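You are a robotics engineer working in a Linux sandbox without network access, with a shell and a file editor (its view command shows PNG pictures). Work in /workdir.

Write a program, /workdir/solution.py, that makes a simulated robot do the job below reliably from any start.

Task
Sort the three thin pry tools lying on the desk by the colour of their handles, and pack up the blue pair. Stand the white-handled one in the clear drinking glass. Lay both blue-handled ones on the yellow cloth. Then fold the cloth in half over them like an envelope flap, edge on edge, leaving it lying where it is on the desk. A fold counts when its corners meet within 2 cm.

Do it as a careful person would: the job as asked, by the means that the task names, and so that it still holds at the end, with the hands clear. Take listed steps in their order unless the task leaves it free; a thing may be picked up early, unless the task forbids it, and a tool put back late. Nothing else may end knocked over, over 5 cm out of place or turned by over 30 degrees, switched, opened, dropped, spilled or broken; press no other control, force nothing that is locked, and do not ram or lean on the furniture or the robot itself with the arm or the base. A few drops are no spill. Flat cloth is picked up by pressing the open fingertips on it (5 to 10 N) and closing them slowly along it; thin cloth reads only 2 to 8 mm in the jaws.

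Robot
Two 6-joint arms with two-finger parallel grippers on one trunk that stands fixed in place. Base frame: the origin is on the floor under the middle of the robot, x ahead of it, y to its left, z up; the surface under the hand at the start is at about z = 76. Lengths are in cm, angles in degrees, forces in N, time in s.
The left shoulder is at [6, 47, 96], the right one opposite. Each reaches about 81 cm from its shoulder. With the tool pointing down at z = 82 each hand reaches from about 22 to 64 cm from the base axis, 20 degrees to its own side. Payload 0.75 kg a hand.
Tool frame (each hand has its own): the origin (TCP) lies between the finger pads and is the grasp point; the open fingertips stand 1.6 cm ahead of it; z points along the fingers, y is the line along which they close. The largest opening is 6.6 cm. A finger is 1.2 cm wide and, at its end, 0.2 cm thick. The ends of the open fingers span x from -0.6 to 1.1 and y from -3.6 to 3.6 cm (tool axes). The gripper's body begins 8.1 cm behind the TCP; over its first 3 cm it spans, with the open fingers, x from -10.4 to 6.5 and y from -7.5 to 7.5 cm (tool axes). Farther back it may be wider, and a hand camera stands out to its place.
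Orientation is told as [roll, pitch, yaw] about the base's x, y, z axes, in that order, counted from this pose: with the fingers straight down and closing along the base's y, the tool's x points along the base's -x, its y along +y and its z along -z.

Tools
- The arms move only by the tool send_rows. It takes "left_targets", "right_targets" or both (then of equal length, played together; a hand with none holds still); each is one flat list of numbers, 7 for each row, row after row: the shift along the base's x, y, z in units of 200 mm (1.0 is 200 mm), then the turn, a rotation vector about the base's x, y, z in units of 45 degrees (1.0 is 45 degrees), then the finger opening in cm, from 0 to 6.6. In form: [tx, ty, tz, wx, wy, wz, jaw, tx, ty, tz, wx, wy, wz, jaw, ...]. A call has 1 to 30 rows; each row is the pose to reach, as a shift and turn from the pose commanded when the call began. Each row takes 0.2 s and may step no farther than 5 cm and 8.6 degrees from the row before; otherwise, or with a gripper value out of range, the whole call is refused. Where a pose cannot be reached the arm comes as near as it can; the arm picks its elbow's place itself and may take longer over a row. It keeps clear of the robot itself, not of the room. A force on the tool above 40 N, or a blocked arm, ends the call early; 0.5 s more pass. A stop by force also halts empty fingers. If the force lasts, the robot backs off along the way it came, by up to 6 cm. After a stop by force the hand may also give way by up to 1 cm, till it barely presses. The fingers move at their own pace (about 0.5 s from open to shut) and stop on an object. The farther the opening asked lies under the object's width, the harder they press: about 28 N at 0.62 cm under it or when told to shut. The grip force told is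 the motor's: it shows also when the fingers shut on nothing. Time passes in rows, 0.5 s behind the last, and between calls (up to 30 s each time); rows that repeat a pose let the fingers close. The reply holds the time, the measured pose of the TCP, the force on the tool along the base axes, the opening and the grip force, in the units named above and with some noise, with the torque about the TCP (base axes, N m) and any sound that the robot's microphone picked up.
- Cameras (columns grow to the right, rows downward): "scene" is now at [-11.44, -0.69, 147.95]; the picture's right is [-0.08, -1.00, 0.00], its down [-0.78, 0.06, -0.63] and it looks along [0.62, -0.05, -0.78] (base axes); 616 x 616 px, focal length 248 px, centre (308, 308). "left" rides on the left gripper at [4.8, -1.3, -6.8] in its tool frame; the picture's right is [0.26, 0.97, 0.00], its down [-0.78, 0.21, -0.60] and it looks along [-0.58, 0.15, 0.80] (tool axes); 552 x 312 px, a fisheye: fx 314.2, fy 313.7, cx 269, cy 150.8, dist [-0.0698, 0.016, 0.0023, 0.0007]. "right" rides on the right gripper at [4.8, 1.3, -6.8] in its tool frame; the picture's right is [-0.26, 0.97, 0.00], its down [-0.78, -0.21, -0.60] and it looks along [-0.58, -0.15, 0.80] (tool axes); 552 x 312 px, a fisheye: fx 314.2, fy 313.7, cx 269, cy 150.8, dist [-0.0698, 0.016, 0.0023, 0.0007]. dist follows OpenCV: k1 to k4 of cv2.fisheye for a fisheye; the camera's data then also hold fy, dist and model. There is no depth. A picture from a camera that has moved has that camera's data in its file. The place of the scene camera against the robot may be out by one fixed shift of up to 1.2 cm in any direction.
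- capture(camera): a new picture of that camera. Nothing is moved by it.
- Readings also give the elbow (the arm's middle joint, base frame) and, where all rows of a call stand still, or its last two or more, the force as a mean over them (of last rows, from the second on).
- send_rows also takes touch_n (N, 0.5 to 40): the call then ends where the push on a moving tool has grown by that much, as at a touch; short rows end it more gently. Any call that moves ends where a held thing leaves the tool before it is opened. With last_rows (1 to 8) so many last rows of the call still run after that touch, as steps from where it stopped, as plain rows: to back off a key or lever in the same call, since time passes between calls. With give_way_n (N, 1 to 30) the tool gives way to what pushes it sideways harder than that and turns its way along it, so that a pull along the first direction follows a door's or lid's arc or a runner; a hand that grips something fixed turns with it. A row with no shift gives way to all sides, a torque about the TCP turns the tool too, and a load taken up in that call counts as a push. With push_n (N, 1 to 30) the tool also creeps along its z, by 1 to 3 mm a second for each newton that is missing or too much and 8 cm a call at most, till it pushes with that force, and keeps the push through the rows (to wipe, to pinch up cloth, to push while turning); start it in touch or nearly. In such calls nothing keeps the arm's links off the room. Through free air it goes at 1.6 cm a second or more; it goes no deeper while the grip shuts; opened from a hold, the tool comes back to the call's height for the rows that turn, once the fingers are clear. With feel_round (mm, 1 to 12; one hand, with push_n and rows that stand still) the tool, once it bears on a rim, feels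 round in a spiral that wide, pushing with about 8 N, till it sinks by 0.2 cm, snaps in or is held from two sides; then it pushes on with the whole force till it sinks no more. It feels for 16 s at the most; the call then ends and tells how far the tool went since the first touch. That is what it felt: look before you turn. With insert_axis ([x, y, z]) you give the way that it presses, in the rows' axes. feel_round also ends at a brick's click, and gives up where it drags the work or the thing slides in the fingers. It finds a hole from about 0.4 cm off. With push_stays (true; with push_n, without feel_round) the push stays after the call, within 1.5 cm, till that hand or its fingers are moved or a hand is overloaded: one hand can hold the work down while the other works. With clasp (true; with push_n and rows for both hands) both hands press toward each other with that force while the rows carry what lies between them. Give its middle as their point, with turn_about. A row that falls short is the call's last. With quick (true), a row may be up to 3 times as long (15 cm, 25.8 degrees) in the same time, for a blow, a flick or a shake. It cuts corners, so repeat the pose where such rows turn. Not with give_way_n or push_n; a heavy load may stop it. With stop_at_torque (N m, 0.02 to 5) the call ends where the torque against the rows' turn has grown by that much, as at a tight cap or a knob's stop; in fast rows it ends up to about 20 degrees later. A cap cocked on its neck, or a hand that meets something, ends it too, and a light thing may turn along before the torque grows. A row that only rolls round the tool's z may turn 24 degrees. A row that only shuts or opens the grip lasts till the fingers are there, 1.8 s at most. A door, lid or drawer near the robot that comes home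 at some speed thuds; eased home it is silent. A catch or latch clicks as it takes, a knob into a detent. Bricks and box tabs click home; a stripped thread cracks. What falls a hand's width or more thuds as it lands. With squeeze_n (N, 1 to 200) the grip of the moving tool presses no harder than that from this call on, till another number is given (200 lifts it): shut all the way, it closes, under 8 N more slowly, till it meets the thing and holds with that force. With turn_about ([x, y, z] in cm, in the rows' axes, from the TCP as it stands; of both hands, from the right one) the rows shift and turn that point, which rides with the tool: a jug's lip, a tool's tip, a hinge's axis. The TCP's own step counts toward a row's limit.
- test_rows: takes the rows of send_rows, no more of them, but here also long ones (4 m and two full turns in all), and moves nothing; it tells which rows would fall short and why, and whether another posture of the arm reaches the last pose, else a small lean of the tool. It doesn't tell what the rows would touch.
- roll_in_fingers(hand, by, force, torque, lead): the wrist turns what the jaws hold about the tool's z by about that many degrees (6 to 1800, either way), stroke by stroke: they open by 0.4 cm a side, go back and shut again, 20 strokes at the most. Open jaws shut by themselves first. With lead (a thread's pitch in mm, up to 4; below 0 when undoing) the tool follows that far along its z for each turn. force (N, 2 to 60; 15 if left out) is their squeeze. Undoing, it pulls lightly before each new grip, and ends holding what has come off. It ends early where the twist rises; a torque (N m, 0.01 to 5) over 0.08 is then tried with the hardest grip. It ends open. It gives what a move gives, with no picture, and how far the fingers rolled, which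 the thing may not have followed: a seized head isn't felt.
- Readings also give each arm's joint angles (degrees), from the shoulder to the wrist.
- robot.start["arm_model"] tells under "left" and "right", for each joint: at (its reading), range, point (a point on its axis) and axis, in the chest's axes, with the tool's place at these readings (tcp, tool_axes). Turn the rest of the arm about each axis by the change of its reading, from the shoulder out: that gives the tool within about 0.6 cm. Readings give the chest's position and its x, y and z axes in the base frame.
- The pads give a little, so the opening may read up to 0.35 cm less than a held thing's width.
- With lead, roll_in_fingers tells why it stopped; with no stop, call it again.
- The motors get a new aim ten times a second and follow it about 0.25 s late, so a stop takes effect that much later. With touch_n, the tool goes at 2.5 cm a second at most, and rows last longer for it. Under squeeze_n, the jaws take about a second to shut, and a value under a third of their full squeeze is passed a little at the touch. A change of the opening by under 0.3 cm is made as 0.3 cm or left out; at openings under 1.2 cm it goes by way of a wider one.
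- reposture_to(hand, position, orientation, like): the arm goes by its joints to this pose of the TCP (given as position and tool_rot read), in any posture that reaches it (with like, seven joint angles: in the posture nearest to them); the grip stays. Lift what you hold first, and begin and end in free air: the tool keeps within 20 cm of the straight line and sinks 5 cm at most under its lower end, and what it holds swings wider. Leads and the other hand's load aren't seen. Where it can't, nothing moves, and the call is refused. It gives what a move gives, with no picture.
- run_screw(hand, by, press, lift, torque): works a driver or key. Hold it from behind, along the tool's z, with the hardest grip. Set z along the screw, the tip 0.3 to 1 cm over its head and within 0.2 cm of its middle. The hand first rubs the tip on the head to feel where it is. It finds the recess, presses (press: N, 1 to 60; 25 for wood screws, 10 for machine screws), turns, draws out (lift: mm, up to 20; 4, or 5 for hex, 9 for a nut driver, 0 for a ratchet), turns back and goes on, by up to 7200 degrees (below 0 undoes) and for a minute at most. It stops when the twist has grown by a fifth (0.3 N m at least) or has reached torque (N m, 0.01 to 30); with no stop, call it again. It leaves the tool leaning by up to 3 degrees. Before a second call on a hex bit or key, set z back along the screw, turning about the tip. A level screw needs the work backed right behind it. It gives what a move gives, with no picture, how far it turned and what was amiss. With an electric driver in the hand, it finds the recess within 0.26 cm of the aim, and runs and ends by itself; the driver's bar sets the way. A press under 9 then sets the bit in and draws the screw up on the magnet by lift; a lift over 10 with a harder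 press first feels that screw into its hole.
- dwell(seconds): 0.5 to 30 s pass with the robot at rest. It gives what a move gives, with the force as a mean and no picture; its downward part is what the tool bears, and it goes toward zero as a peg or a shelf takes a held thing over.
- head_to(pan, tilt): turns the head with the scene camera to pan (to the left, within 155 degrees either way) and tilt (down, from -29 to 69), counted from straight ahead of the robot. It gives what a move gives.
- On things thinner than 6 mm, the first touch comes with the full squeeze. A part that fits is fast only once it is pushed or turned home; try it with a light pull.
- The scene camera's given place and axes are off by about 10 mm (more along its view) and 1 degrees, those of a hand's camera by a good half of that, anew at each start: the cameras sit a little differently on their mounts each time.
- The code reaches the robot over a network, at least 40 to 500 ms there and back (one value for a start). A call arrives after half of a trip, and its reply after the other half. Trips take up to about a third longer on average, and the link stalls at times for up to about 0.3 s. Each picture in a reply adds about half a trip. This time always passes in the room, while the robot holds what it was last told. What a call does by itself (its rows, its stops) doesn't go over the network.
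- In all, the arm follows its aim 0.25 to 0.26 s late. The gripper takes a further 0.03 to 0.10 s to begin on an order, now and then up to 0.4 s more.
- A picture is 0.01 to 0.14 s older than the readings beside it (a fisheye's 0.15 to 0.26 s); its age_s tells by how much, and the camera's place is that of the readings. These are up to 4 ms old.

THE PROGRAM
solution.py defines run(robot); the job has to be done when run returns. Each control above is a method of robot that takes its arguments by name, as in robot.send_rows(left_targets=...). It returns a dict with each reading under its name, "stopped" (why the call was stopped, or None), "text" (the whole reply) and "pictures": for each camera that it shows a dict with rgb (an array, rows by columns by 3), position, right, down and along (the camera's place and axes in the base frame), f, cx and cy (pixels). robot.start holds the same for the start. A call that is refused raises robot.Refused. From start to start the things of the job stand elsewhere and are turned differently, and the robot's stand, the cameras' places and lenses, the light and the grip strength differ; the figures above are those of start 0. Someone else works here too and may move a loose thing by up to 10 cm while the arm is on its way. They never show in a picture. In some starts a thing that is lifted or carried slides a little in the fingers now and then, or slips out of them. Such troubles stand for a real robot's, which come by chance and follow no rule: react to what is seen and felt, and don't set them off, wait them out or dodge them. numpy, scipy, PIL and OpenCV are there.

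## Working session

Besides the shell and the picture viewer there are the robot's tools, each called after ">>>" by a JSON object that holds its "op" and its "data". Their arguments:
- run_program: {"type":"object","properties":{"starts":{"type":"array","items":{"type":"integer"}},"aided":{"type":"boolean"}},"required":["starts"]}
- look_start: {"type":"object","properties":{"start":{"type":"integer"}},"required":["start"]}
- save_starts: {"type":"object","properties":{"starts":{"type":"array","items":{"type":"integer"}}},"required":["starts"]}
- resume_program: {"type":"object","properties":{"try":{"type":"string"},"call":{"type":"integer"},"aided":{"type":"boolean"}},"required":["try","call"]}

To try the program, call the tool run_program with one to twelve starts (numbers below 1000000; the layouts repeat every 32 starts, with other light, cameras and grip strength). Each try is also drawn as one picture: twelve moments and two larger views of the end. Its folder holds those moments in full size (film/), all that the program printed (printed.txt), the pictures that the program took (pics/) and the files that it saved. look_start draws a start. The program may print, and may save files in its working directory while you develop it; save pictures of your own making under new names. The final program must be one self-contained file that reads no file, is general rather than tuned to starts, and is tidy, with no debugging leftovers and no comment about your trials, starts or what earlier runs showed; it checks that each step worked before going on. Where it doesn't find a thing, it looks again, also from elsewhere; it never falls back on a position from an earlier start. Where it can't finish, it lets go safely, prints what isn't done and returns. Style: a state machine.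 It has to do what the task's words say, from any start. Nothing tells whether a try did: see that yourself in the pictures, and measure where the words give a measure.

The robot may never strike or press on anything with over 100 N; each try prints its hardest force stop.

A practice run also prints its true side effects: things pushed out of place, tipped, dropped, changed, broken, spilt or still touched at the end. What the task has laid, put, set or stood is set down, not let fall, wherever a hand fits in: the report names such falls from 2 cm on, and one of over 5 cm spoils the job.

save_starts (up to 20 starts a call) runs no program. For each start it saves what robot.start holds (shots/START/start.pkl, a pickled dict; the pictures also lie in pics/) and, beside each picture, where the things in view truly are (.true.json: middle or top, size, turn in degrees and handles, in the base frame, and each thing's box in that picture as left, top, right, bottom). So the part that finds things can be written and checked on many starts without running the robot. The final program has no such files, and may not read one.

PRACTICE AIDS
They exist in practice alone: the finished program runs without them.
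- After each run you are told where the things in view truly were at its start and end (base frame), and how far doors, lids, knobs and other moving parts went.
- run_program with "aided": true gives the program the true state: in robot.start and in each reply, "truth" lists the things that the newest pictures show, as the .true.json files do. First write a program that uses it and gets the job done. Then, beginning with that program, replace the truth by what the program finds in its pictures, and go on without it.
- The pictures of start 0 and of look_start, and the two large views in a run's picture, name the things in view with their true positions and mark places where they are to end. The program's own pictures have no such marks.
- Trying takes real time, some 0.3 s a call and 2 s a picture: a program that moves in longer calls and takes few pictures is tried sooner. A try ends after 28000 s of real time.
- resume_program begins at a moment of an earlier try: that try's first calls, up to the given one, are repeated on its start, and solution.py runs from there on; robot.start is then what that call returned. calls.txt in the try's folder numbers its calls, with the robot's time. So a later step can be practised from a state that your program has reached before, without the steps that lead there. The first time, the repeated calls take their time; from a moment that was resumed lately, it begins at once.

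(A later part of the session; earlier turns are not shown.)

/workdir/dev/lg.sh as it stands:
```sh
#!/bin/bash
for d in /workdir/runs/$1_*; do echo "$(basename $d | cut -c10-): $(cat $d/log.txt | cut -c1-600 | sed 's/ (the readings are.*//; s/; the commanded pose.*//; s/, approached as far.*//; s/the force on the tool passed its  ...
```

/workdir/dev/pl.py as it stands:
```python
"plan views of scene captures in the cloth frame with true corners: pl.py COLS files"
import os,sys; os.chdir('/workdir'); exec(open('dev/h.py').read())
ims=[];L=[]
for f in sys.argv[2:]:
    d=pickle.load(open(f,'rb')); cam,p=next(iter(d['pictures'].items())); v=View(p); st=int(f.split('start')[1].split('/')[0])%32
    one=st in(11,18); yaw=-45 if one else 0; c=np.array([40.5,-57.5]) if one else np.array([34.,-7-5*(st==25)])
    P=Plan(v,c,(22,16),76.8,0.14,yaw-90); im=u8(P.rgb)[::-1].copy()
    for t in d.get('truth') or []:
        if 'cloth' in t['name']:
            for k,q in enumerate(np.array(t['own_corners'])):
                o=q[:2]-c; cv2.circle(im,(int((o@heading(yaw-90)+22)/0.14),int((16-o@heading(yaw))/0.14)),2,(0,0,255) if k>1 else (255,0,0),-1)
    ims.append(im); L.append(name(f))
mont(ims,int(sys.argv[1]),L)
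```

>>> {"op": "run_program", "data": {"starts": [16,117,1,2,3,4,6,7], "aided": true}}

```text
start 16: the program ran to its end; ended at 405 s after 324 calls; force stops 0; side effects: none; picture: runs/036_start16/film.png
truly, at the start (base frame, cm): pry tool middle [30.3, 24.0, 76.4], turned -90.0 degrees; pry tool middle [30.3, 19.0, 76.4], turned -90.0 degrees; microfibre cloth middle [40.3, -7.3, 76.3], its own corners [[23.8, 9.7, 76.3], [23.5, -22.7, 76.4], [55.8, -23.5, 76.5], [56.0, 8.8, 76.7]], 100% lying open; pry tool middle [30.3, 14.0, 76.4], turned -90.0 degrees; right desk area top [40.2, -7.2, 76.0], turned -90.0 degrees; rinsing glass middle [45.5, 28.1, 80.6], turned 105.0 degrees; joystick middle [66.9, 14.8, 89.3], turned to -0.0 degrees (shut 0.0, open -12.0); coin button middle [67.9, 27.0, 87.5], slid to -0.0 (shut 0.0, open 0.3); start button middle [64.6, 7.4, 81.1], slid to -0.0 (shut 0.0, open 0.3); task lamp switch middle [54.6, -26.2, 78.8], slid to 0.0 (shut 0.0, open 0.7); arcade control panel middle [72.1, 8.9, 85.3], turned to -0.0 degrees (shut 0.0, open 75.0); nippers handle middle [60.3, 46.7, 76.7], turned to -0.0 degrees (shut 0.0, open 14.0); circuit board middle [65.9, 39.8, 76.9], turned -38.0 degrees; blue nippers middle [63.2, 45.8, 76.7], turned -129.0 degrees; select button middle [67.5, 2.5, 81.1], slid to -0.0 (shut 0.0, open 0.3); screen link lead middle [78.6, 31.4, 98.8]
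truly, at the end (base frame, cm): pry tool middle [46.1, 29.2, 82.6], turned -50.0 degrees; beaker top [45.5, 28.1, 77.2], turned 105.0 degrees; microfibre cloth middle [32.2, -7.0, 76.7], its own corners [[24.5, 9.8, 76.3], [24.1, -22.5, 76.5], [24.1, -22.8, 77.4], [24.5, 9.2, 77.0]], 52% lying open; right desk area top [40.2, -7.2, 76.0], turned -90.0 degrees; rinsing glass middle [45.5, 28.1, 80.6], turned 105.0 degrees; task lamp switch middle [54.6, -26.2, 78.8], slid to 0.0 (shut 0.0, open 0.7); joystick middle [66.9, 14.8, 89.3], turned to -0.0 degrees (shut 0.0, open -12.0); nippers handle middle [60.3, 46.7, 76.7], turned to -0.0 degrees (shut 0.0, open 14.0); blue nippers middle [63.2, 45.8, 76.7], turned -129.0 degrees; circuit board middle [65.9, 39.8, 76.9], turned -38.0 degrees
truly, parts that move: joystick turns from 0 (shut) to -12 (open) degrees: -0 at the start, -0 to -0 on the way, -0 at the end; coin button slides from 0 (shut) to 3 (open) mm: -0 at the start, -0 to -0 on the way, -0 at the end; start button slides from 0 (shut) to 3 (open) mm: -0 at the start, -0 to -0 on the way, -0 at the end; task lamp switch slides from 0 (shut) to 7 (open) mm: 0 at the start, 0 to 0 on the way, 0 at the end; arcade control panel turns from 0 (shut) to 75 (open) degrees: -0 at the start, -0 to -0 on the way, -0 at the end; nippers handle turns from 0 (shut) to 14 (open) degrees: -0 at the start, -0 to -0 on the way, -0 at the end; select button slides from 0 (shut) to 3 (open) mm: -0 at the start, -0 to -0 on the way, -0 at the end; monitor power button slides from 0 (shut) to 2 (open) mm: -0 at the start, -0 to -0 on the way, -0 at the end

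start 117: the program ran to its end; ended at 406 s after 292 calls; force stops 0; side effects: none; picture: runs/036_start117/film.png
truly, at the start (base frame, cm): pry tool middle [30.3, 24.0, 76.4], turned -90.0 degrees; pry tool middle [30.3, 19.0, 76.4], turned -90.0 degrees; microfibre cloth middle [40.3, -7.3, 76.3], its own corners [[23.8, 9.7, 76.3], [23.5, -22.7, 76.4], [55.8, -23.5, 76.5], [56.0, 8.7, 76.7]], 100% lying open; pry tool middle [30.3, 14.0, 76.4], turned -90.0 degrees; right desk area top [40.2, -7.2, 76.0], turned -90.0 degrees; rinsing glass middle [49.1, 15.3, 80.6], turned -165.0 degrees; joystick middle [66.9, 14.8, 89.3], turned to -0.0 degrees (shut 0.0, open -12.0); coin button middle [67.9, 27.0, 87.5], slid to -0.0 (shut 0.0, open 0.3); start button middle [64.6, 7.4, 81.1], slid to -0.0 (shut 0.0, open 0.3); arcade control panel middle [72.1, 8.9, 85.3], turned to -0.0 degrees (shut 0.0, open 75.0); select button middle [67.5, 2.4, 81.1], slid to -0.0 (shut 0.0, open 0.3); task lamp switch middle [54.6, -26.2, 78.8], slid to 0.0 (shut 0.0, open 0.7); b button middle [72.7, 3.9, 85.8], slid to -0.0 (shut 0.0, open 0.3); screen link lead middle [78.6, 31.4, 98.8]
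truly, at the end (base frame, cm): pry tool middle [49.8, 16.3, 82.6], turned -169.0 degrees; beaker top [49.0, 15.3, 77.2], turned -167.0 degrees; microfibre cloth middle [32.1, -6.9, 76.7], its own corners [[24.2, 9.6, 76.3], [24.4, -22.7, 76.4], [24.0, -22.4, 77.3], [24.5, 9.5, 77.3]], 52% lying open; right desk area top [40.2, -7.2, 76.0], turned -90.0 degrees; rinsing glass middle [49.0, 15.3, 80.6], turned -167.0 degrees; joystick middle [66.9, 14.8, 89.3], turned to -0.0 degrees (shut 0.0, open -12.0); monitor power button middle [73.3, -39.6, 100.6], slid to -0.0 (shut 0.0, open 0.2); nippers handle middle [60.3, 46.7, 76.7], turned to -0.0 degrees (shut 0.0, open 14.0); blue nippers middle [63.2, 45.8, 76.7], turned -129.0 degrees; circuit board middle [65.9, 39.8, 76.9], turned -38.0 degrees
truly, parts that move: joystick turns from 0 (shut) to -12 (open) degrees: -0 at the start, -0 to -0 on the way, -0 at the end; coin button slides from 0 (shut) to 3 (open) mm: -0 at the start, -0 to -0 on the way, -0 at the end; start button slides from 0 (shut) to 3 (open) mm: -0 at the start, -0 to -0 on the way, -0 at the end; arcade control panel turns from 0 (shut) to 75 (open) degrees: -0 at the start, -0 to -0 on the way, -0 at the end; select button slides from 0 (shut) to 3 (open) mm: -0 at the start, -0 to -0 on the way, -0 at the end; task lamp switch slides from 0 (shut) to 7 (open) mm: 0 at the start, 0 to 0 on the way, 0 at the end; b button slides from 0 (shut) to 3 (open) mm: -0 at the start, -0 to -0 on the way, -0 at the end; nippers handle turns from 0 (shut) to 14 (open) degrees: -0 at the start, -0 to -0 on the way, -0 at the end

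start 1: the program ran to its end; ended at 375 s after 290 calls; force stops 0; side effects: none; picture: runs/036_start1/film.png
truly, at the start (base frame, cm): pry tool middle [30.3, 24.0, 76.4], turned -90.0 degrees; beaker top [46.5, 26.8, 77.2], turned 30.0 degrees; pry tool middle [30.3, 19.0, 76.4], turned -90.0 degrees; microfibre cloth middle [40.3, -7.3, 76.3], its own corners [[23.8, 9.7, 76.3], [23.5, -22.7, 76.4], [55.8, -23.5, 76.5], [56.0, 8.7, 76.7]], 100% lying open; pry tool middle [30.3, 14.0, 76.4], turned -90.0 degrees; right desk area top [40.2, -7.2, 76.0], turned -90.0 degrees; rinsing glass middle [46.5, 26.8, 80.6], turned 30.0 degrees; joystick middle [66.9, 14.8, 89.3], turned to -0.0 degrees (shut 0.0, open -12.0); coin button middle [67.9, 27.0, 87.5], slid to -0.0 (shut 0.0, open 0.3); task lamp switch middle [54.6, -26.2, 78.8], slid to 0.0 (shut 0.0, open 0.7); start button middle [64.6, 7.4, 81.1], slid to -0.0 (shut 0.0, open 0.3); select button middle [67.5, 2.4, 81.1], slid to -0.0 (shut 0.0, open 0.3); b button middle [72.7, 3.9, 85.8], slid to -0.0 (shut 0.0, open 0.3); screen link lead middle [78.6, 31.4, 98.8]; arcade control panel middle [72.1, 8.9, 85.3], turned to -0.0 degrees (shut 0.0, open 75.0); nippers handle middle [60.3, 46.7, 76.7], turned to -0.0 degrees (shut 0.0, open 14.0)
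truly, at the end (base frame, cm): pry tool middle [46.9, 28.0, 82.6], turned -159.0 degrees; beaker top [46.5, 26.8, 77.2], turned 30.0 degrees; microfibre cloth middle [32.4, -6.7, 76.7], its own corners [[24.7, 9.8, 76.3], [24.4, -22.6, 76.4], [23.4, -21.6, 77.3], [25.9, 10.2, 76.8]], 52% lying open; right desk area top [40.2, -7.2, 76.0], turned -90.0 degrees; rinsing glass middle [46.5, 26.8, 80.6], turned 30.0 degrees; task lamp switch middle [54.6, -26.2, 78.8], slid to 0.0 (shut 0.0, open 0.7); joystick middle [66.9, 14.8, 89.3], turned to -0.0 degrees (shut 0.0, open -12.0); nippers handle middle [60.3, 46.7, 76.7], turned to -0.0 degrees (shut 0.0, open 14.0); blue nippers middle [63.2, 45.8, 76.7], turned -129.0 degrees; circuit board middle [65.9, 39.8, 76.9], turned -38.0 degrees
truly, parts that move: joystick turns from 0 (shut) to -12 (open) degrees: -0 at the start, -0 to -0 on the way, -0 at the end; coin button slides from 0 (shut) to 3 (open) mm: -0 at the start, -0 to -0 on the way, -0 at the end; task lamp switch slides from 0 (shut) to 7 (open) mm: 0 at the start, 0 to 0 on the way, 0 at the end; start button slides from 0 (shut) to 3 (open) mm: -0 at the start, -0 to -0 on the way, -0 at the end; select button slides from 0 (shut) to 3 (open) mm: -0 at the start, -0 to -0 on the way, -0 at the end; b button slides from 0 (shut) to 3 (open) mm: -0 at the start, -0 to -0 on the way, -0 at the end; arcade control panel turns from 0 (shut) to 75 (open) degrees: -0 at the start, -0 to -0 on the way, -0 at the end; nippers handle turns from 0 (shut) to 14 (open) degrees: -0 at the start, -0 to -0 on the way, -0 at the end

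start 2: the program ran to its end; ended at 372 s after 295 calls; force stops 0; side effects: none; picture: runs/036_start2/film.png
truly, at the start (base frame, cm): pry tool middle [30.3, 24.0, 76.4], turned -90.0 degrees; beaker top [45.8, 24.4, 77.2], turned -28.0 degrees; pry tool middle [30.3, 19.0, 76.4], turned -90.0 degrees; microfibre cloth middle [40.3, -7.3, 76.3], its own corners [[23.8, 9.7, 76.3], [23.5, -22.7, 76.4], [55.8, -23.5, 76.5], [56.0, 8.8, 76.7]], 100% lying open; pry tool middle [30.3, 14.0, 76.4], turned -90.0 degrees; right desk area top [40.2, -7.2, 76.0], turned -90.0 degrees; rinsing glass middle [45.8, 24.4, 80.6], turned -28.0 degrees; joystick middle [66.9, 14.8, 89.3], turned to -0.0 degrees (shut 0.0, open -12.0); start button middle [64.6, 7.4, 81.1], slid to -0.0 (shut 0.0, open 0.3); coin button middle [67.9, 27.0, 87.5], slid to -0.0 (shut 0.0, open 0.3); select button middle [67.5, 2.5, 81.1], slid to -0.0 (shut 0.0, open 0.3); b button middle [72.7, 3.9, 85.8], slid to -0.0 (shut 0.0, open 0.3); arcade control panel middle [72.1, 8.9, 85.3], turned to -0.0 degrees (shut 0.0, open 75.0); a button middle [74.9, 0.8, 86.0], slid to -0.0 (shut 0.0, open 0.3); r button middle [76.2, -2.8, 85.6], slid to -0.0 (shut 0.0, open 0.3); y button middle [75.7, 5.8, 87.4], slid to -0.0 (shut 0.0, open 0.3)
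truly, at the end (base frame, cm): pry tool middle [46.4, 25.4, 82.6], turned 168.0 degrees; beaker top [45.8, 24.4, 77.2], turned -28.0 degrees; microfibre cloth middle [32.4, -6.9, 76.7], its own corners [[24.7, 9.9, 76.3], [24.2, -22.5, 76.5], [24.1, -22.3, 77.4], [25.5, 9.5, 77.5]], 52% lying open; right desk area top [40.2, -7.2, 76.0], turned -90.0 degrees; rinsing glass middle [45.8, 24.4, 80.6], turned -28.0 degrees; task lamp switch middle [54.6, -26.2, 78.8], slid to 0.0 (shut 0.0, open 0.7); joystick middle [66.9, 14.8, 89.3], turned to -0.0 degrees (shut 0.0, open -12.0); blue nippers middle [63.2, 45.8, 76.7], turned -129.0 degrees; circuit board middle [65.9, 39.8, 76.9], turned -38.0 degrees
truly, parts that move: joystick turns from 0 (shut) to -12 (open) degrees: -0 at the start, -0 to -0 on the way, -0 at the end; start button slides from 0 (shut) to 3 (open) mm: -0 at the start, -0 to -0 on the way, -0 at the end; coin button slides from 0 (shut) to 3 (open) mm: -0 at the start, -0 to -0 on the way, -0 at the end; select button slides from 0 (shut) to 3 (open) mm: -0 at the start, -0 to -0 on the way, -0 at the end; b button slides from 0 (shut) to 3 (open) mm: -0 at the start, -0 to -0 on the way, -0 at the end; arcade control panel turns from 0 (shut) to 75 (open) degrees: -0 at the start, -0 to -0 on the way, -0 at the end; a button slides from 0 (shut) to 3 (open) mm: -0 at the start, -0 to -0 on the way, -0 at the end; r button slides from 0 (shut) to 3 (open) mm: -0 at the start, -0 to -0 on the way, -0 at the end

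start 3: the program ran to its end; ended at 452 s after 302 calls; force stops 0; side effects: none; picture: runs/036_start3/film.png
truly, at the start (base frame, cm): pry tool middle [30.3, 24.0, 76.4], turned -90.0 degrees; beaker top [42.7, 26.3, 77.2], turned -88.0 degrees; pry tool middle [30.3, 19.0, 76.4], turned -90.0 degrees; microfibre cloth middle [40.3, -7.3, 76.3], its own corners [[23.8, 9.7, 76.3], [23.5, -22.7, 76.4], [55.8, -23.5, 76.5], [56.0, 8.8, 76.7]], 100% lying open; pry tool middle [30.3, 14.0, 76.4], turned -90.0 degrees; right desk area top [40.2, -7.2, 76.0], turned -90.0 degrees; rinsing glass middle [42.7, 26.3, 80.6], turned -88.0 degrees; task lamp switch middle [54.6, -26.2, 78.8], slid to 0.0 (shut 0.0, open 0.7); start button middle [64.6, 7.4, 81.1], slid to -0.0 (shut 0.0, open 0.3); joystick middle [66.9, 14.8, 89.3], turned to -0.0 degrees (shut 0.0, open -12.0); select button middle [67.5, 2.5, 81.1], slid to -0.0 (shut 0.0, open 0.3); coin button middle [67.9, 27.0, 87.5], slid to -0.0 (shut 0.0, open 0.3); b button middle [72.7, 3.9, 85.8], slid to -0.0 (shut 0.0, open 0.3); arcade control panel middle [72.1, 8.9, 85.3], turned to -0.0 degrees (shut 0.0, open 75.0); a button middle [74.9, 0.8, 86.0], slid to -0.0 (shut 0.0, open 0.3); r button middle [76.2, -2.8, 85.6], slid to -0.0 (shut 0.0, open 0.3)
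truly, at the end (base frame, cm): pry tool middle [42.3, 27.4, 82.6], turned 70.0 degrees; beaker top [42.7, 26.3, 77.2], turned -88.0 degrees; microfibre cloth middle [31.9, -5.7, 76.7], its own corners [[24.9, 11.2, 76.3], [23.4, -21.1, 76.4], [22.7, -20.4, 77.3], [25.5, 11.5, 77.1]], 52% lying open; right desk area top [40.2, -7.2, 76.0], turned -90.0 degrees; rinsing glass middle [42.7, 26.3, 80.6], turned -88.0 degrees; task lamp switch middle [54.6, -26.2, 78.8], slid to 0.0 (shut 0.0, open 0.7); joystick middle [66.9, 14.8, 89.3], turned to -0.0 degrees (shut 0.0, open -12.0); nippers handle middle [60.3, 46.7, 76.7], turned to -0.0 degrees (shut 0.0, open 14.0); monitor power button middle [73.3, -39.6, 100.6], slid to -0.0 (shut 0.0, open 0.2); wall lamp button middle [63.0, -61.1, 98.2], slid to -0.0 (shut 0.0, open 0.3); blue nippers middle [63.2, 45.8, 76.7], turned -129.0 degrees; circuit board middle [65.9, 39.8, 76.9], turned -38.0 degrees
truly, parts that move: task lamp switch slides from 0 (shut) to 7 (open) mm: 0 at the start, 0 to 0 on the way, 0 at the end; start button slides from 0 (shut) to 3 (open) mm: -0 at the start, -0 to -0 on the way, -0 at the end; joystick turns from 0 (shut) to -12 (open) degrees: -0 at the start, -0 to -0 on the way, -0 at the end; select button slides from 0 (shut) to 3 (open) mm: -0 at the start, -0 to -0 on the way, -0 at the end; coin button slides from 0 (shut) to 3 (open) mm: -0 at the start, -0 to -0 on the way, -0 at the end; b button slides from 0 (shut) to 3 (open) mm: -0 at the start, -0 to -0 on the way, -0 at the end; arcade control panel turns from 0 (shut) to 75 (open) degrees: -0 at the start, -0 to -0 on the way, -0 at the end; a button slides from 0 (shut) to 3 (open) mm: -0 at the start, -0 to -0 on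 the way, -0 at the end

start 4: the program ran to its end; ended at 463 s after 323 calls; force stops 0; side effects: none; picture: runs/036_start4/film.png
truly, at the start (base frame, cm): pry tool middle [30.3, 24.0, 76.4], turned -90.0 degrees; beaker top [47.6, 23.1, 77.2], turned -37.0 degrees; pry tool middle [30.3, 19.0, 76.4], turned -90.0 degrees; microfibre cloth middle [40.3, -7.3, 76.3], its own corners [[23.8, 9.7, 76.3], [23.5, -22.7, 76.4], [55.8, -23.5, 76.5], [56.0, 8.8, 76.7]], 100% lying open; pry tool middle [30.3, 14.0, 76.4], turned -90.0 degrees; right desk area top [40.2, -7.2, 76.0], turned -90.0 degrees; rinsing glass middle [47.6, 23.1, 80.6], turned -37.0 degrees; coin button middle [67.9, 27.0, 87.5], slid to -0.0 (shut 0.0, open 0.3); joystick middle [66.9, 14.8, 89.3], turned to -0.0 degrees (shut 0.0, open -12.0); nippers handle middle [60.3, 46.7, 76.7], turned to -0.0 degrees (shut 0.0, open 14.0); blue nippers middle [63.2, 45.8, 76.7], turned -129.0 degrees; circuit board middle [65.9, 39.8, 76.9], turned -38.0 degrees; screen link lead middle [78.6, 31.4, 98.8]; video plug middle [69.1, 42.5, 76.8], turned -38.0 degrees; board power plug middle [70.2, 41.0, 76.7], turned -38.0 degrees; start button middle [64.6, 7.4, 81.1], slid to -0.0 (shut 0.0, open 0.3)
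truly, at the end (base frame, cm): pry tool middle [47.9, 24.3, 82.6], turned -76.0 degrees; beaker top [47.6, 23.1, 77.2], turned -37.0 degrees; microfibre cloth middle [32.1, -5.9, 76.7], its own corners [[24.3, 10.4, 76.3], [23.6, -21.1, 76.5], [23.8, -20.8, 77.6], [25.4, 10.8, 76.9]], 50% lying open; right desk area top [40.2, -7.2, 76.0], turned -90.0 degrees; rinsing glass middle [47.6, 23.1, 80.6], turned -37.0 degrees; task lamp switch middle [54.6, -26.2, 78.8], slid to 0.0 (shut 0.0, open 0.7); joystick middle [66.9, 14.8, 89.3], turned to -0.0 degrees (shut 0.0, open -12.0); nippers handle middle [60.3, 46.7, 76.7], turned to -0.0 degrees (shut 0.0, open 14.0); blue nippers middle [63.2, 45.8, 76.7], turned -129.0 degrees; circuit board middle [65.9, 39.8, 76.9], turned -38.0 degrees
truly, parts that move: coin button slides from 0 (shut) to 3 (open) mm: -0 at the start, -0 to -0 on the way, -0 at the end; joystick turns from 0 (shut) to -12 (open) degrees: -0 at the start, -0 to -0 on the way, -0 at the end; nippers handle turns from 0 (shut) to 14 (open) degrees: -0 at the start, -0 to -0 on the way, -0 at the end; start button slides from 0 (shut) to 3 (open) mm: -0 at the start, -0 to -0 on the way, -0 at the end; select button slides from 0 (shut) to 3 (open) mm: -0 at the start, -0 to -0 on the way, -0 at the end; b button slides from 0 (shut) to 3 (open) mm: -0 at the start, -0 to -0 on the way, -0 at the end; a button slides from 0 (shut) to 3 (open) mm: -0 at the start, -0 to -0 on the way, -0 at the end; arcade control panel turns from 0 (shut) to 75 (open) degrees: -0 at the start, -0 to -0 on the way, -0 at the end

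start 6: the program ran to its end; ended at 388 s after 328 calls; force stops 0; side effects: none; picture: runs/036_start6/film.png
truly, at the start (base frame, cm): pry tool middle [30.3, 24.0, 76.4], turned -90.0 degrees; beaker top [48.2, 25.9, 77.2], turned 95.0 degrees; pry tool middle [30.3, 19.0, 76.4], turned -90.0 degrees; microfibre cloth middle [40.3, -7.3, 76.3], its own corners [[23.8, 9.7, 76.3], [23.5, -22.7, 76.4], [55.8, -23.5, 76.5], [56.0, 8.8, 76.7]], 100% lying open; pry tool middle [30.3, 14.0, 76.4], turned -90.0 degrees; right desk area top [40.2, -7.2, 76.0], turned -90.0 degrees; rinsing glass middle [48.2, 25.9, 80.6], turned 95.0 degrees; task lamp switch middle [54.6, -26.2, 78.8], slid to 0.0 (shut 0.0, open 0.7); start button middle [64.6, 7.4, 81.1], slid to -0.0 (shut 0.0, open 0.3); select button middle [67.5, 2.5, 81.1], slid to -0.0 (shut 0.0, open 0.3); joystick middle [66.9, 14.8, 89.3], turned to -0.0 degrees (shut 0.0, open -12.0); b button middle [72.7, 3.9, 85.8], slid to -0.0 (shut 0.0, open 0.3); coin button middle [67.9, 27.0, 87.5], slid to -0.0 (shut 0.0, open 0.3); arcade control panel middle [72.1, 8.9, 85.3], turned to -0.0 degrees (shut 0.0, open 75.0); a button middle [74.9, 0.8, 86.0], slid to -0.0 (shut 0.0, open 0.3); r button middle [76.2, -2.8, 85.6], slid to -0.0 (shut 0.0, open 0.3)
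truly, at the end (base frame, cm): pry tool middle [48.5, 27.0, 82.6], turned 44.0 degrees; beaker top [48.2, 25.9, 77.2], turned 95.0 degrees; microfibre cloth middle [32.8, -7.2, 76.7], its own corners [[24.6, 9.5, 76.3], [24.8, -22.8, 76.5], [24.8, -22.7, 77.3], [25.2, 8.7, 77.3]], 51% lying open; right desk area top [40.2, -7.2, 76.0], turned -90.0 degrees; rinsing glass middle [48.2, 25.9, 80.6], turned 95.0 degrees; task lamp switch middle [54.6, -26.2, 78.8], slid to 0.0 (shut 0.0, open 0.7); joystick middle [66.9, 14.8, 89.3], turned to -0.0 degrees (shut 0.0, open -12.0); monitor power button middle [73.3, -39.6, 100.6], slid to -0.0 (shut 0.0, open 0.2); blue nippers middle [63.2, 45.8, 76.7], turned -129.0 degrees; circuit board middle [65.9, 39.8, 76.9], turned -38.0 degrees
truly, parts that move: task lamp switch slides from 0 (shut) to 7 (open) mm: 0 at the start, 0 to 0 on the way, 0 at the end; start button slides from 0 (shut) to 3 (open) mm: -0 at the start, -0 to -0 on the way, -0 at the end; select button slides from 0 (shut) to 3 (open) mm: -0 at the start, -0 to -0 on the way, -0 at the end; joystick turns from 0 (shut) to -12 (open) degrees: -0 at the start, -0 to -0 on the way, -0 at the end; b button slides from 0 (shut) to 3 (open) mm: -0 at the start, -0 to -0 on the way, -0 at the end; coin button slides from 0 (shut) to 3 (open) mm: -0 at the start, -0 to -0 on the way, -0 at the end; arcade control panel turns from 0 (shut) to 75 (open) degrees: -0 at the start, -0 to -0 on the way, -0 at the end; a button slides from 0 (shut) to 3 (open) mm: -0 at the start, -0 to -0 on the way, -0 at the end

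start 7: the program ran to its end; ended at 339 s after 305 calls; force stops 0; side effects: none; picture: runs/036_start7/film.png
truly, at the start (base frame, cm): pry tool middle [30.3, 24.0, 76.4], turned -90.0 degrees; beaker top [46.4, 25.4, 77.2], turned 50.0 degrees; pry tool middle [30.3, 19.0, 76.4], turned -90.0 degrees; microfibre cloth middle [40.3, -7.3, 76.3], its own corners [[23.8, 9.7, 76.3], [23.5, -22.7, 76.4], [55.8, -23.5, 76.5], [56.0, 8.8, 76.7]], 100% lying open; pry tool middle [30.3, 14.0, 76.4], turned -90.0 degrees; right desk area top [40.2, -7.2, 76.0], turned -90.0 degrees; rinsing glass middle [46.4, 25.4, 80.6], turned 50.0 degrees; coin button middle [67.9, 27.0, 87.5], slid to -0.0 (shut 0.0, open 0.3); nippers handle middle [60.3, 46.7, 76.7], turned to -0.0 degrees (shut 0.0, open 14.0); blue nippers middle [63.2, 45.8, 76.7], turned -129.0 degrees; task lamp switch middle [54.6, -26.2, 78.8], slid to 0.0 (shut 0.0, open 0.7); circuit board middle [65.9, 39.8, 76.9], turned -38.0 degrees; joystick middle [66.9, 14.8, 89.3], turned to -0.0 degrees (shut 0.0, open -12.0); screen link lead middle [78.6, 31.4, 98.8]; video plug middle [69.1, 42.5, 76.8], turned -38.0 degrees; start button middle [64.6, 7.4, 81.1], slid to -0.0 (shut 0.0, open 0.3)
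truly, at the end (base frame, cm): pry tool middle [46.7, 26.5, 82.6], turned 114.0 degrees; beaker top [46.4, 25.4, 77.2], turned 50.0 degrees; microfibre cloth middle [32.5, -6.2, 76.7], its own corners [[25.0, 10.5, 76.3], [24.2, -21.9, 76.4], [23.6, -21.2, 77.2], [25.6, 10.5, 76.9]], 52% lying open; right desk area top [40.2, -7.2, 76.0], turned -90.0 degrees; rinsing glass middle [46.4, 25.4, 80.6], turned 50.0 degrees; joystick middle [66.9, 14.8, 89.3], turned to -0.0 degrees (shut 0.0, open -12.0); monitor power button middle [73.3, -39.6, 100.6], slid to -0.0 (shut 0.0, open 0.2); blue nippers middle [63.2, 45.8, 76.7], turned -129.0 degrees; circuit board middle [65.9, 39.8, 76.9], turned -38.0 degrees
truly, parts that move: coin button slides from 0 (shut) to 3 (open) mm: -0 at the start, -0 to -0 on the way, -0 at the end; nippers handle turns from 0 (shut) to 14 (open) degrees: -0 at the start, -0 to -0 on the way, -0 at the end; task lamp switch slides from 0 (shut) to 7 (open) mm: 0 at the start, 0 to 0 on the way, 0 at the end; joystick turns from 0 (shut) to -12 (open) degrees: -0 at the start, -0 to -0 on the way, -0 at the end; start button slides from 0 (shut) to 3 (open) mm: -0 at the start, -0 to -0 on the way, -0 at the end; monitor power button slides from 0 (shut) to 2 (open) mm: -0 at the start, -0 to -0 on the way, -0 at the end; select button slides from 0 (shut) to 3 (open) mm: -0 at the start, -0 to -0 on the way, -0 at the end; b button slides from 0 (shut) to 3 (open) mm: -0 at the start, -0 to -0 on the way, -0 at the end
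```

```bash
cd /workdir && bash dev/lg.sh 036
```

```text
1: 0 e0.07+0.05/0.05g0.56 e0.14+0.03/0.04g0.56 pick_blue: the blue tool is not where it was e0.17+0.05/0.08g0.56 z 77.3 77.1 g0.24/-45 g0.46/45 held [1.7 -1. 2.8] [1.3 1.5 2.4] lag 0.3 0.1 LAID [1.2 0.4 0.5] [-1. 1. 0.9] 1.4 1.7 drag [-0.1 -0.] [-0.2 -0.] Done. 
7: 1 e0.01+0.03/0.04g0.55 e-0.02+0.05/0.06g0.55 e-0.04+0.03/0.04g0.58 z 77.5 77.3 g0.31/-47 g0.6/43 held [1.9 -1. 3.1] [1.3 1.6 2.8] lag 0.2 -0.0 LAID [0.6 0. 0.6] [-0.6 0.7 0.8] 0.8 1.2 drag [-0.1 -0.] [-0.2 -0.] Done. 
6: 2 pick_white: the white tool is not where it was e0.01+0.03/0.05g0.55 e0.00+0.05/0.08g0.55 e0.03+0.03/0.05g0.55 z 77.2 77.3 g0.41/-45 g0.25/45 held [1.7 -1.2 2.6] [1.8 1.2 2.6] lag 0.2 -0.0 LAID [0.6 -0.8 1.] [0. 0.1 0.8] 1.4 0.8 drag [-0.1 -0.] [-0.2 -0.] Done. 
16: 3 e0.01+0.03/0.08g0.56 e-0.05+0.04/0.05g0.59 e-0.08+0.03/0.05g0.56 z 77.1 77.1 g0.28/-45 g0.64/45 held [1.6 -1.1 2.8] [2.2 0.1 2.7] lag -0.3 0.3 LAID [0. -0.6 0.7] [0. -0.3 0.9] 0.9 0.9 drag [-0.1 -0.] [-0.2 0.1] Done. 
2: 4 e0.08+0.06/0.08g0.59 pick_blue: the blue tool is not where it was e0.11+0.03/0.03g0.55 e0.13+0.03/0.03g0.59 z 76.9 76.6 g0.23/-46 g0.7/44 held [1.5 -1.1 2.7] [1.7 1.2 2.2] lag 0.1 0.0 LAID [0.8 -0.4 1.2] [-0.1 0.2 0.9] 1.5 0.9 drag [-0.1 -0.] [-0.2 -0.] Done. 
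4: 5 pick_white: the white tool is not where it was e0.12+0.03/0.04g0.53 e0.23+0.03/0.07g0.57 e0.25+0.03/0.03g0.57 z 77.2 76.8 g0.23/-46 g0.23/44 held [1.4 -1. 2.9] [1.9 1. 2.2] lag 0.2 -0.2 LAID [1.1 0.4 0.6] [0.2 0.3 1.1] 1.3 1.2 drag [-0.1 -0.] [-0.3 0.1] Done. 
3: 6 e0.07+0.03/0.07g0.55 e0.07+0.03/0.05g0.57 e0.11+0.03/0.03g0.55 z 77.4 77.2 g0.25/-49 g0.25/41 held [1.6 -0.9 2.7] [2.1 0.5 2.4] lag -0.2 0.2 LAID [0.6 0.3 0.8] [-0.7 0.6 0.9] 1.0 1.3 drag [-0.1 -0.] [-0.1 -0.] Done. 
117: 7 e0.01+0.07/0.11g0.55 e-0.02+0.03/0.05g0.55 e-0.05+0.04/0.05g0.55 z 77.5 76.9 g0.4/-25 g0.55/45 held [1.1 -1.8 3.2] [1.4 1.2 2.2] lag 0.6 -0.2 LAID [0.3 -0.1 1.] [-0.4 0.3 0.9] 1.0 1.0 drag [-0.2 -0.1] [-0.1 -0.] Done. 
```

View /workdir/runs/036_start1/film.png

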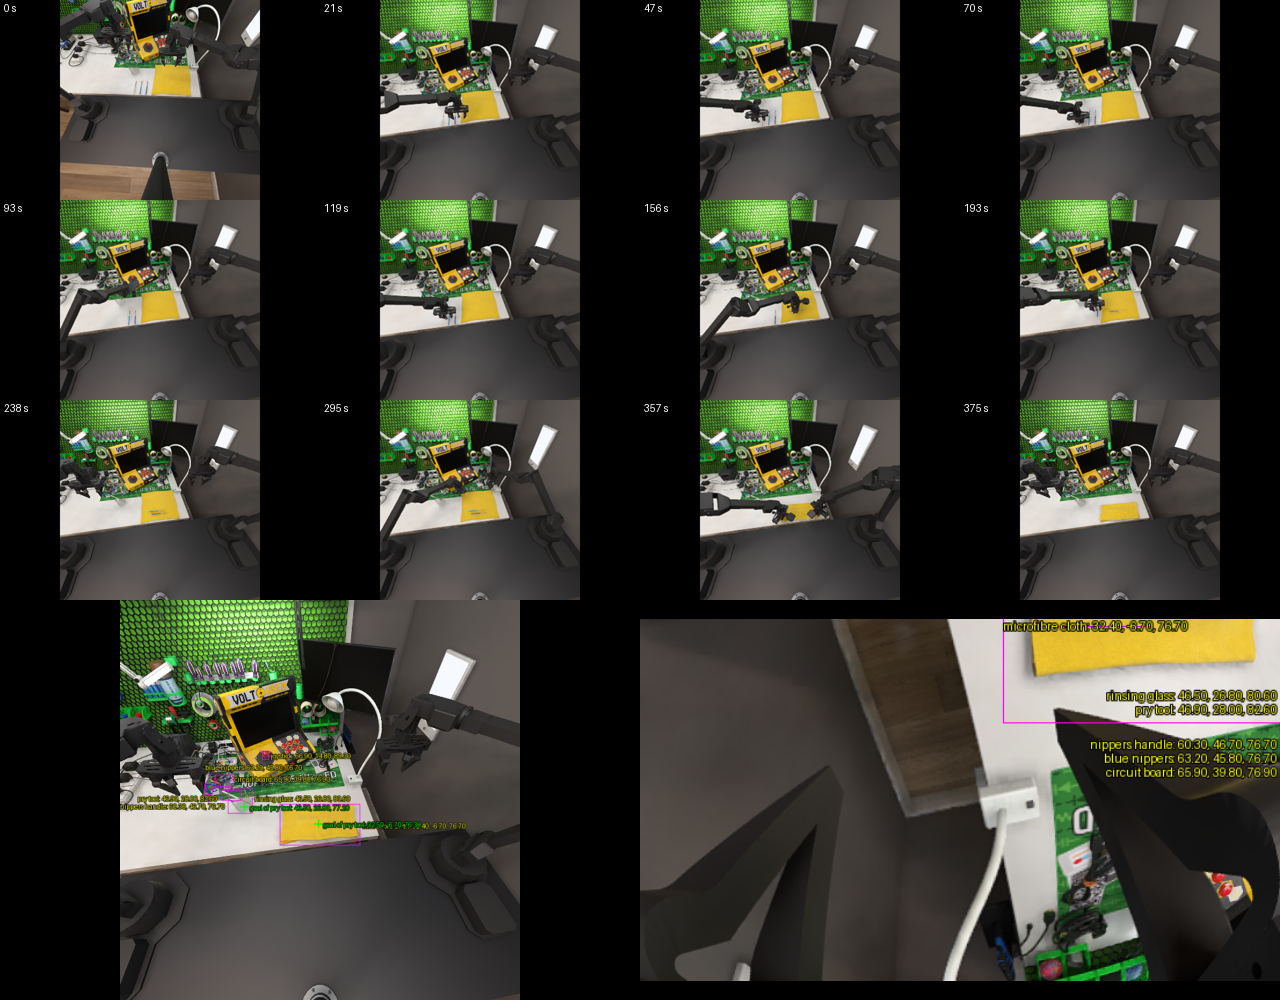

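```bash
cd /workdir && for r in 033 035 036; do for d in runs/${r}_*; do grep -q LAID $d/log.txt && echo "$r $(basename $d | cut -c10-) $(grep -o 'z 7.*' $d/log.txt | tr -s ' ' | sed 's/\[ /[/g; s/ \]/]/g; s/drag.*//') $(grep -h 'left.* 76.4\]' $d/press.txt | sed 's/.*yaw//' | tr '\n' ' ')"; done; grep -h -o "short=[0-9.]*, inside=[0-9.]*" $(ls -d runs/${r}_* | head -1)/solution.py | head -1; done
```

```text
033 10 z 77.1 76.6 g0.24/-45 g0.65/45 held [1.5 -0.9 2.5] [1.4 1.2 2.1] lag 0.0 -0.0 LAID [0.9 0.2 0.7] [0.1 0.7 1.] 1.2 1.2   -45 lean 18 
033 12 z 77.3 77.1 g0.5/-46 g0.6/44 held [1.6 -0.8 2.8] [1.1 1.3 2.5] lag 0.1 -0.0 LAID [0.8 0.2 0.6] [-0.7 0.6 0.9] 1.0 1.3   -46 lean 16 
033 14 z 77.2 77.5 g0.24/-45 g0.72/45 held [1.9 -1.1 3.] [1.6 1.6 3.] lag -0.0 0.1 LAID [0.7 0.1 0.8] [-0.7 0.6 0.6] 1.1 1.1   -45 lean 20 
033 5 z 77.3 77.1 g0.42/-45 g0.5/45 held [1.7 -0.9 3.] [1.4 1. 2.5] lag -0.1 0.0 LAID [0.4 -0.1 0.8] [-0.6 0.3 1.] 0.9 1.2   -45 lean 20 
short=1.2, inside=1.55
035 117 z 77.6 76.8 g0.59/-25 g0.53/45 held [1.3 -1.7 3.2] [1. 1.3 2.1] lag 0.2 -0.1 LAID [-0.8 0.2 0.8] [-0.9 0.6 0.9] 1.1 1.4   -25 lean 18 
035 17 z 77.6 76.7 g0.26/-45 g0.3/45 held [1.4 -1.3 3.2] [1.6 1.1 2.] lag -0.1 0.2 LAID [-0.8 0.5 0.2] [-1.4 1. 0.4] 1.0 1.8   -45 lean 17 
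035 22 z 77.4 77.4 g0.24/-46 g0.57/44 held [1.5 -1.1 2.9] [1.2 1.1 2.9] lag 0.0 0.0 LAID [0.8 0. 0.8] [-0.3 0.5 0.7] 1.1 0.9   -46 lean 17 
035 23 z 77.4 77.1 g0.25/-46 g0.23/44 held [1.5 -1.2 3.] [1.3 1.1 2.5] lag 0.1 -0.1 LAID [0.2 -0.2 0.8] [-0.3 0.3 1.2] 0.8 1.3   -46 lean 17 
035 24 z 77.0 77.0 g0.5/-45 g0.5/45 held [1. -1.4 2.5] [1.7 1. 2.5] lag 0.2 -0.1 LAID [0.3 -0.6 0.8] [0.1 0.1 0.9] 1.0 0.9   -45 lean 15 
035 8 z 77.0 77.2 g0.23/-45 g0.49/45 held [1.3 -0.9 2.6] [1.9 -0.4 2.7] lag -0.6 0.4 LAID [0.4 0.1 0.8] [-0. 0.4 0.8] 0.9 0.9   -45 lean 18 
035 9 z 77.4 77.2 g0.26/-47 g0.49/43 held [1. -1.4 3.1] [1.6 0.8 2.8] lag -0.1 -0.0 LAID [-0.3 -0.3 0.7] [-0.2 0.1 0.8] 0.8 0.8   -47 lean 18 
short=1.2, inside=1.55
036 1 z 77.3 77.1 g0.24/-45 g0.46/45 held [1.7 -1. 2.8] [1.3 1.5 2.4] lag 0.3 0.1 LAID [1.2 0.4 0.5] [-1. 1. 0.9] 1.4 1.7   -45 lean 18 
036 117 z 77.5 76.9 g0.4/-25 g0.55/45 held [1.1 -1.8 3.2] [1.4 1.2 2.2] lag 0.6 -0.2 LAID [0.3 -0.1 1.] [-0.4 0.3 0.9] 1.0 1.0   -25 lean 18 
036 16 z 77.1 77.1 g0.28/-45 g0.64/45 held [1.6 -1.1 2.8] [2.2 0.1 2.7] lag -0.3 0.3 LAID [0. -0.6 0.7] [0. -0.3 0.9] 0.9 0.9   -45 lean 17 
036 2 z 76.9 76.6 g0.23/-46 g0.7/44 held [1.5 -1.1 2.7] [1.7 1.2 2.2] lag 0.1 0.0 LAID [0.8 -0.4 1.2] [-0.1 0.2 0.9] 1.5 0.9   -46 lean 18 
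036 3 z 77.4 77.2 g0.25/-49 g0.25/41 held [1.6 -0.9 2.7] [2.1 0.5 2.4] lag -0.2 0.2 LAID [0.6 0.3 0.8] [-0.7 0.6 0.9] 1.0 1.3   -49 lean 18 
036 4 z 77.2 76.8 g0.23/-46 g0.23/44 held [1.4 -1. 2.9] [1.9 1. 2.2] lag 0.2 -0.2 LAID [1.1 0.4 0.6] [0.2 0.3 1.1] 1.3 1.2   -46 lean 19 
036 6 z 77.2 77.3 g0.41/-45 g0.25/45 held [1.7 -1.2 2.6] [1.8 1.2 2.6] lag 0.2 -0.0 LAID [0.6 -0.8 1.] [0. 0.1 0.8] 1.4 0.8   -45 lean 19 
036 7 z 77.5 77.3 g0.31/-47 g0.6/43 held [1.9 -1. 3.1] [1.3 1.6 2.8] lag 0.2 -0.0 LAID [0.6 0. 0.6] [-0.6 0.7 0.8] 0.8 1.2   -47 lean 19 
short=1.35, inside=1.55
```

```bash
cd /workdir && for d in runs/02[7-9]_* runs/03*; do s=${d##*start}; m=$((s%32)); if [ $m = 11 -o $m = 18 ]; then echo "$(basename $d): $(cat $d/log.txt | cut -c1-600 | sed 's/ (the readings are.*//; s/; the commanded pose.*//; s/, approached as far.*//' | tr '\n' ' ' | tr -s ' ' | sed 's/\[ /[/g; s/ \]/]/g')"; fi; done
```

```text
027_start11: 0 z 76.7 76.6 [(0.65, -2)] [44.8 -38.7] [21.9 -61.6] land_flap: right hand out of reach pinch_corners: the cloth is not to be seen pinch_corners: the cloth is not to be seen pinch_corners: the cloth is not to be seen pinch_corners: the cloth is not to be seen pinch_corners: the cloth is not to be seen pinch_corners: the cloth is not to be seen Not done: fold the cloth 
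027_start18: 2 z 76.7 76.7 [(0.45, 0)] [44.6 -39.5] [22.2 -62.8] held [25.7 -14.4 0.2] [1.8 0.2 2.2] LAID [25.7 -14.4 0.2] [1.1 -0.4 1.7] 29.5 2.1 low [44.9 -39.5] [21.4 -61.8] z 77.1 78.9 [(0.51, 38)] [45.3 -39.8] [21.5 -61.8] held [3.3 -0.1 5.5] [-0.5 2.9 0.5] LAID [1.6 0.6 3.4] [-0.5 2.9 0.5] 3.8 3.0 low [41.6 -35.7] [23.4 -62.3] Not done: fold the cloth 
027_start43: 1 short1=0.2 inside1=-0.3 short0=1.0 inside0=-0.3 z 76.7 77.2 [(0.71, 0)] [44.8 -38.7] [22. -61.7] held [23.4 -18.4 0.2] [4.2 -3.8 4.4] LAID [23.4 -18.4 0.2] [3.2 -4.9 3.] 29.8 6.6 low [46.1 -40.] [19.6 -58.3] z 77.1 78.5 [(0.25, 43)] [46.3 -40.2] [19.6 -58.3] held [2.1 -1.5 2.6] [2.9 2.6 1.] LAID [0.4 -0.6 0.7] [2.9 2.6 1.] 1.0 4.0 low [46.5 -35.8] [21.8 -56.7] Done. 
027_start50: 3 short1=0.2 inside1=-0.3 short0=1.0 inside0=-0.3 z 76.7 76.7 [(0.5, -2)] [44.6 -39.1] [22.1 -62.4] land_flap: right hand out of reach pinch_corners: the cloth is not to be seen pinch_corners: the cloth is not to be seen pinch_corners: the cloth is not to be seen pinch_corners: the cloth is not to be seen pinch_corners: the cloth is not to be seen pinch_corners: the cloth is not to be seen Not done: fold the cloth 
028_start11: 4 peak1=16 lift1=5.5 z 76.7 76.9 g0.25/0 land_flap: right hand out of reach land_flap: right hand out of reach land_flap: right hand out of reach land_flap: right hand out of reach land_flap: right hand out of reach land_flap: right hand out of reach Not done: fold the cloth 
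028_start18: 1 peak1=16 lift1=5.5 z 76.7 76.8 g0.51/0 held [23.1 -18.3 0.2] [0.8 1.1 2.4] LAID [23.1 -18.3 0.2] [-0.3 -1.1 3.2] 29.5 3.4 drag [2.1 0.4] [-3. 0.8] z 77.3 78.8 g0.51/32 held [1.1 -1.5 3.] [-1.8 1.6 -2.2] LAID [-0.2 0.8 0.7] [-1.6 1.6 -2.3] 1.1 3.3 drag [2.1 0.7] [-3.2 1.1] Done. 
028_start43: 2 peak1=14 lift1=4 out1=15 short1=2.0 inside1=0.8 z 76.7 76.5 g0.57/-3 land_flap: right hand out of reach land_flap: right hand out of reach land_flap: right hand out of reach land_flap: right hand out of reach land_flap: right hand out of reach land_flap: right hand out of reach Not done: fold the cloth 
028_start50: 5 peak1=14 lift1=4 out1=15 short1=2.0 inside1=0.8 z 76.7 76.7 g0.5/-2 held [25.1 -16.3 0.2] [1.7 0.3 2.1] LAID [25.1 -16.3 0.2] [1.4 -2.8 2.6] 30.0 4.0 drag [1.6 -0.2] [-1.9 0.] z 77.4 78.6 g0.37/43 held [1.7 -1.6 3.] [-2. 1.8 -1.] LAID [0.6 0.9 1.1] [-2. 1.8 -1.] 1.6 2.9 drag [0.3 0.5] [-1.8 0.6] Done. 
028_start75: 0 z 76.7 76.8 g0.64/-0 land_flap: a corner slipped out of the fingers z 77.6 77.3 g0.66/45 held [2.2 -1.5 0.8] [-1.2 -4.6 13.5] LAID [2.2 -1.5 0.9] [-1.2 -4.6 13.5] 2.8 14.3 drag [1.9 6.4] [-0.8 12.2] Done. 
028_start82: 3 z 76.7 76.8 g0.51/-0 held [24.2 -17. 0.2] [1.2 1.2 2.3] LAID [24.3 -16.9 0.2] [-0.3 0.6 1.9] 29.6 2.0 drag [1.6 0.5] [-2.5 0.6] z 77.2 79.0 g0.64/31 held [3. -1.5 2.8] [-0.9 0.9 0.5] LAID [1.4 0.4 0.6] [-1. 1. 0.5] 1.6 1.5 drag [-1.8 1.3] [-1.7 1.3] Done. 
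029_start11: 4 pinch_corners: the fingers missed the cloth z 76.7 77.2 g0.4/-1 land_flap: a corner slipped out of the fingers z 77.1 79.0 g0.25/44 held [2.4 -2.7 2.8] [1.8 -0.7 0.6] LAID [1.1 -1.3 0.6] [1.8 -0.7 0.6] 1.8 2.1 drag [1.3 0.9] [-3.1 1.] Done. 
029_start18: 5 peak1=9.5 lift1=0.3 bow1=0.5 z 76.7 76.7 g0.48/0 NOLOWheld [21.1 -7.4 0.1] [2.5 1.7 2.] LAID [21.1 -7.4 0.1] [1.2 1.2 1.6] 22.4 2.3 drag [0.1 -0.2] [-1.2 -0.1] Done. 
029_start43: 0 z 76.7 76.5 g0.63/-1 held [22.3 -11.7 0.2] [4.2 -0.2 2.] LAID [22.3 -11.7 0.2] [2.9 -1.4 2.5] 25.2 4.1 drag [0.9 0.4] [-2.4 0.5] z 77.1 79.1 g0.5/44 NOLOWNOLOWheld [1.9 -2.4 2.7] [1.7 -0.3 0.9] LAID [0.8 -1.5 0.9] [1.7 -0.3 0.9] 1.9 1.9 drag [-1.3 0.3] [-2.1 0.3] Done. 
029_start50: 2 peak1=9.5 lift1=0.3 bow1=0.5 z 76.7 76.8 g0.46/-2 held [22.5 -8.7 0.] [3.5 1.6 2.5] LAID [22.5 -8.7 0.] [1.5 0.6 2.1] 24.1 2.7 drag [0.2 -0.4] [-2.5 -0.4] Done. 
029_start75: 3 z 76.7 77.2 g0.44/1 held [20.8 -11.7 0.] [2.8 0.2 2.7] LAID [20.8 -11.6 0.] [2.4 -0.9 1.1] 23.9 2.8 drag [1.4 0.3] [-2.4 0.6] Done. 
029_start82: 1 z 76.7 76.7 g0.42/-3 held [17. -5.5 0.4] [3.8 1.7 3.6] LAID [17. -5.5 0.4] [1.8 1.7 2.5] 17.9 3.5 drag [1.1 -0.2] [-4.7 -0.] z 77.3 77.0 g0.61/42 held [5.7 -0.3 0.9] [1.8 2.4 1.5] LAID [5.4 -0.6 0.9] [1.8 2.4 1.5] 5.5 3.4 drag [-0.5 0.3] [-4.5 0.3] Done. 
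```

```bash
cd /workdir && ls runs/029_start*/cap_*scene* | head -60 | tr '\n' ' '
```

```text
runs/029_start11/cap_00_seecloth_scene.pkl runs/029_start11/cap_01_seecloth_scene.pkl runs/029_start11/cap_03_alignscenecamera_right.pkl runs/029_start11/cap_07_checkcloth_scene.pkl runs/029_start11/cap_12_checkcloth_scene.pkl runs/029_start11/cap_18_report_scene.pkl runs/029_start11/cap_22_checkcloth_scene.pkl runs/029_start11/cap_28_report_scene.pkl runs/029_start11/cap_32_report_scene.pkl runs/029_start11/cap_33_report_scene.pkl runs/029_start11/cap_34_checkcloth_scene.pkl runs/029_start18/cap_00_seecloth_scene.pkl runs/029_start18/cap_02_alignscenecamera_right.pkl runs/029_start18/cap_05_checkcloth_scene.pkl runs/029_start18/cap_11_report_scene.pkl runs/029_start18/cap_15_report_scene.pkl runs/029_start18/cap_16_report_scene.pkl runs/029_start18/cap_17_checkcloth_scene.pkl runs/029_start21/cap_00_seecloth_scene.pkl runs/029_start21/cap_01_seecloth_scene.pkl runs/029_start21/cap_04_alignscenecamera_left.pkl runs/029_start21/cap_07_checkcloth_scene.pkl runs/029_start21/cap_19_report_scene.pkl runs/029_start21/cap_26_report_scene.pkl runs/029_start21/cap_27_checkcloth_scene.pkl runs/029_start43/cap_00_seecloth_scene.pkl runs/029_start43/cap_01_seecloth_scene.pkl runs/029_start43/cap_03_alignscenecamera_right.pkl runs/029_start43/cap_07_checkcloth_scene.pkl runs/029_start43/cap_13_report_scene.pkl runs/029_start43/cap_17_report_scene.pkl runs/029_start43/cap_18_report_scene.pkl runs/029_start43/cap_19_checkcloth_scene.pkl runs/029_start43/cap_25_report_scene.pkl runs/029_start43/cap_29_report_scene.pkl runs/029_start43/cap_30_report_scene.pkl runs/029_start43/cap_31_checkcloth_scene.pkl runs/029_start50/cap_00_seecloth_scene.pkl runs/029_start50/cap_01_seecloth_scene.pkl runs/029_start50/cap_03_alignscenecamera_right.pkl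 runs/029_start50/cap_06_checkcloth_scene.pkl runs/029_start50/cap_12_report_scene.pkl runs/029_start50/cap_16_report_scene.pkl runs/029_start50/cap_17_report_scene.pkl runs/029_start50/cap_18_checkcloth_scene.pkl runs/029_start75/cap_00_seecloth_scene.pkl runs/029_start75/cap_01_seecloth_scene.pkl runs/029_start75/cap_03_alignscenecamera_right.pkl runs/029_start75/cap_07_checkcloth_scene.pkl runs/029_start75/cap_13_report_scene.pkl runs/029_start75/cap_17_report_scene.pkl runs/029_start75/cap_18_report_scene.pkl runs/029_start75/cap_19_checkcloth_scene.pkl runs/029_start82/cap_00_seecloth_scene.pkl runs/029_start82/cap_01_seecloth_scene.pkl runs/029_start82/cap_03_alignscenecamera_right.pkl runs/029_start82/cap_06_checkcloth_scene.pkl runs/029_start82/cap_12_report_scene.pkl runs/029_start82/cap_16_report_scene.pkl runs/029_start82/cap_17_report_scene.pkl 
```

```bash
cd /workdir && python3 dev/pl.py 4 runs/029_start43/cap_{19,31}_checkcloth_scene.pkl runs/028_start82/cap_*checkcloth_scene.pkl runs/029_start18/cap_17_checkcloth_scene.pkl runs/029_start50/cap_18_checkcloth_scene.pkl runs/029_start75/cap_19_checkcloth_scene.pkl 2>&1 | tail -3; ls runs/028_start82/*check*
```

```text
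runs/028_start82/cap_02_checkcamera_right.pkl
runs/028_start82/cap_06_checkcloth_scene.pkl
runs/028_start82/cap_16_checkcloth_scene.pkl
runs/028_start82/cap_26_checkcloth_scene.pkl
```

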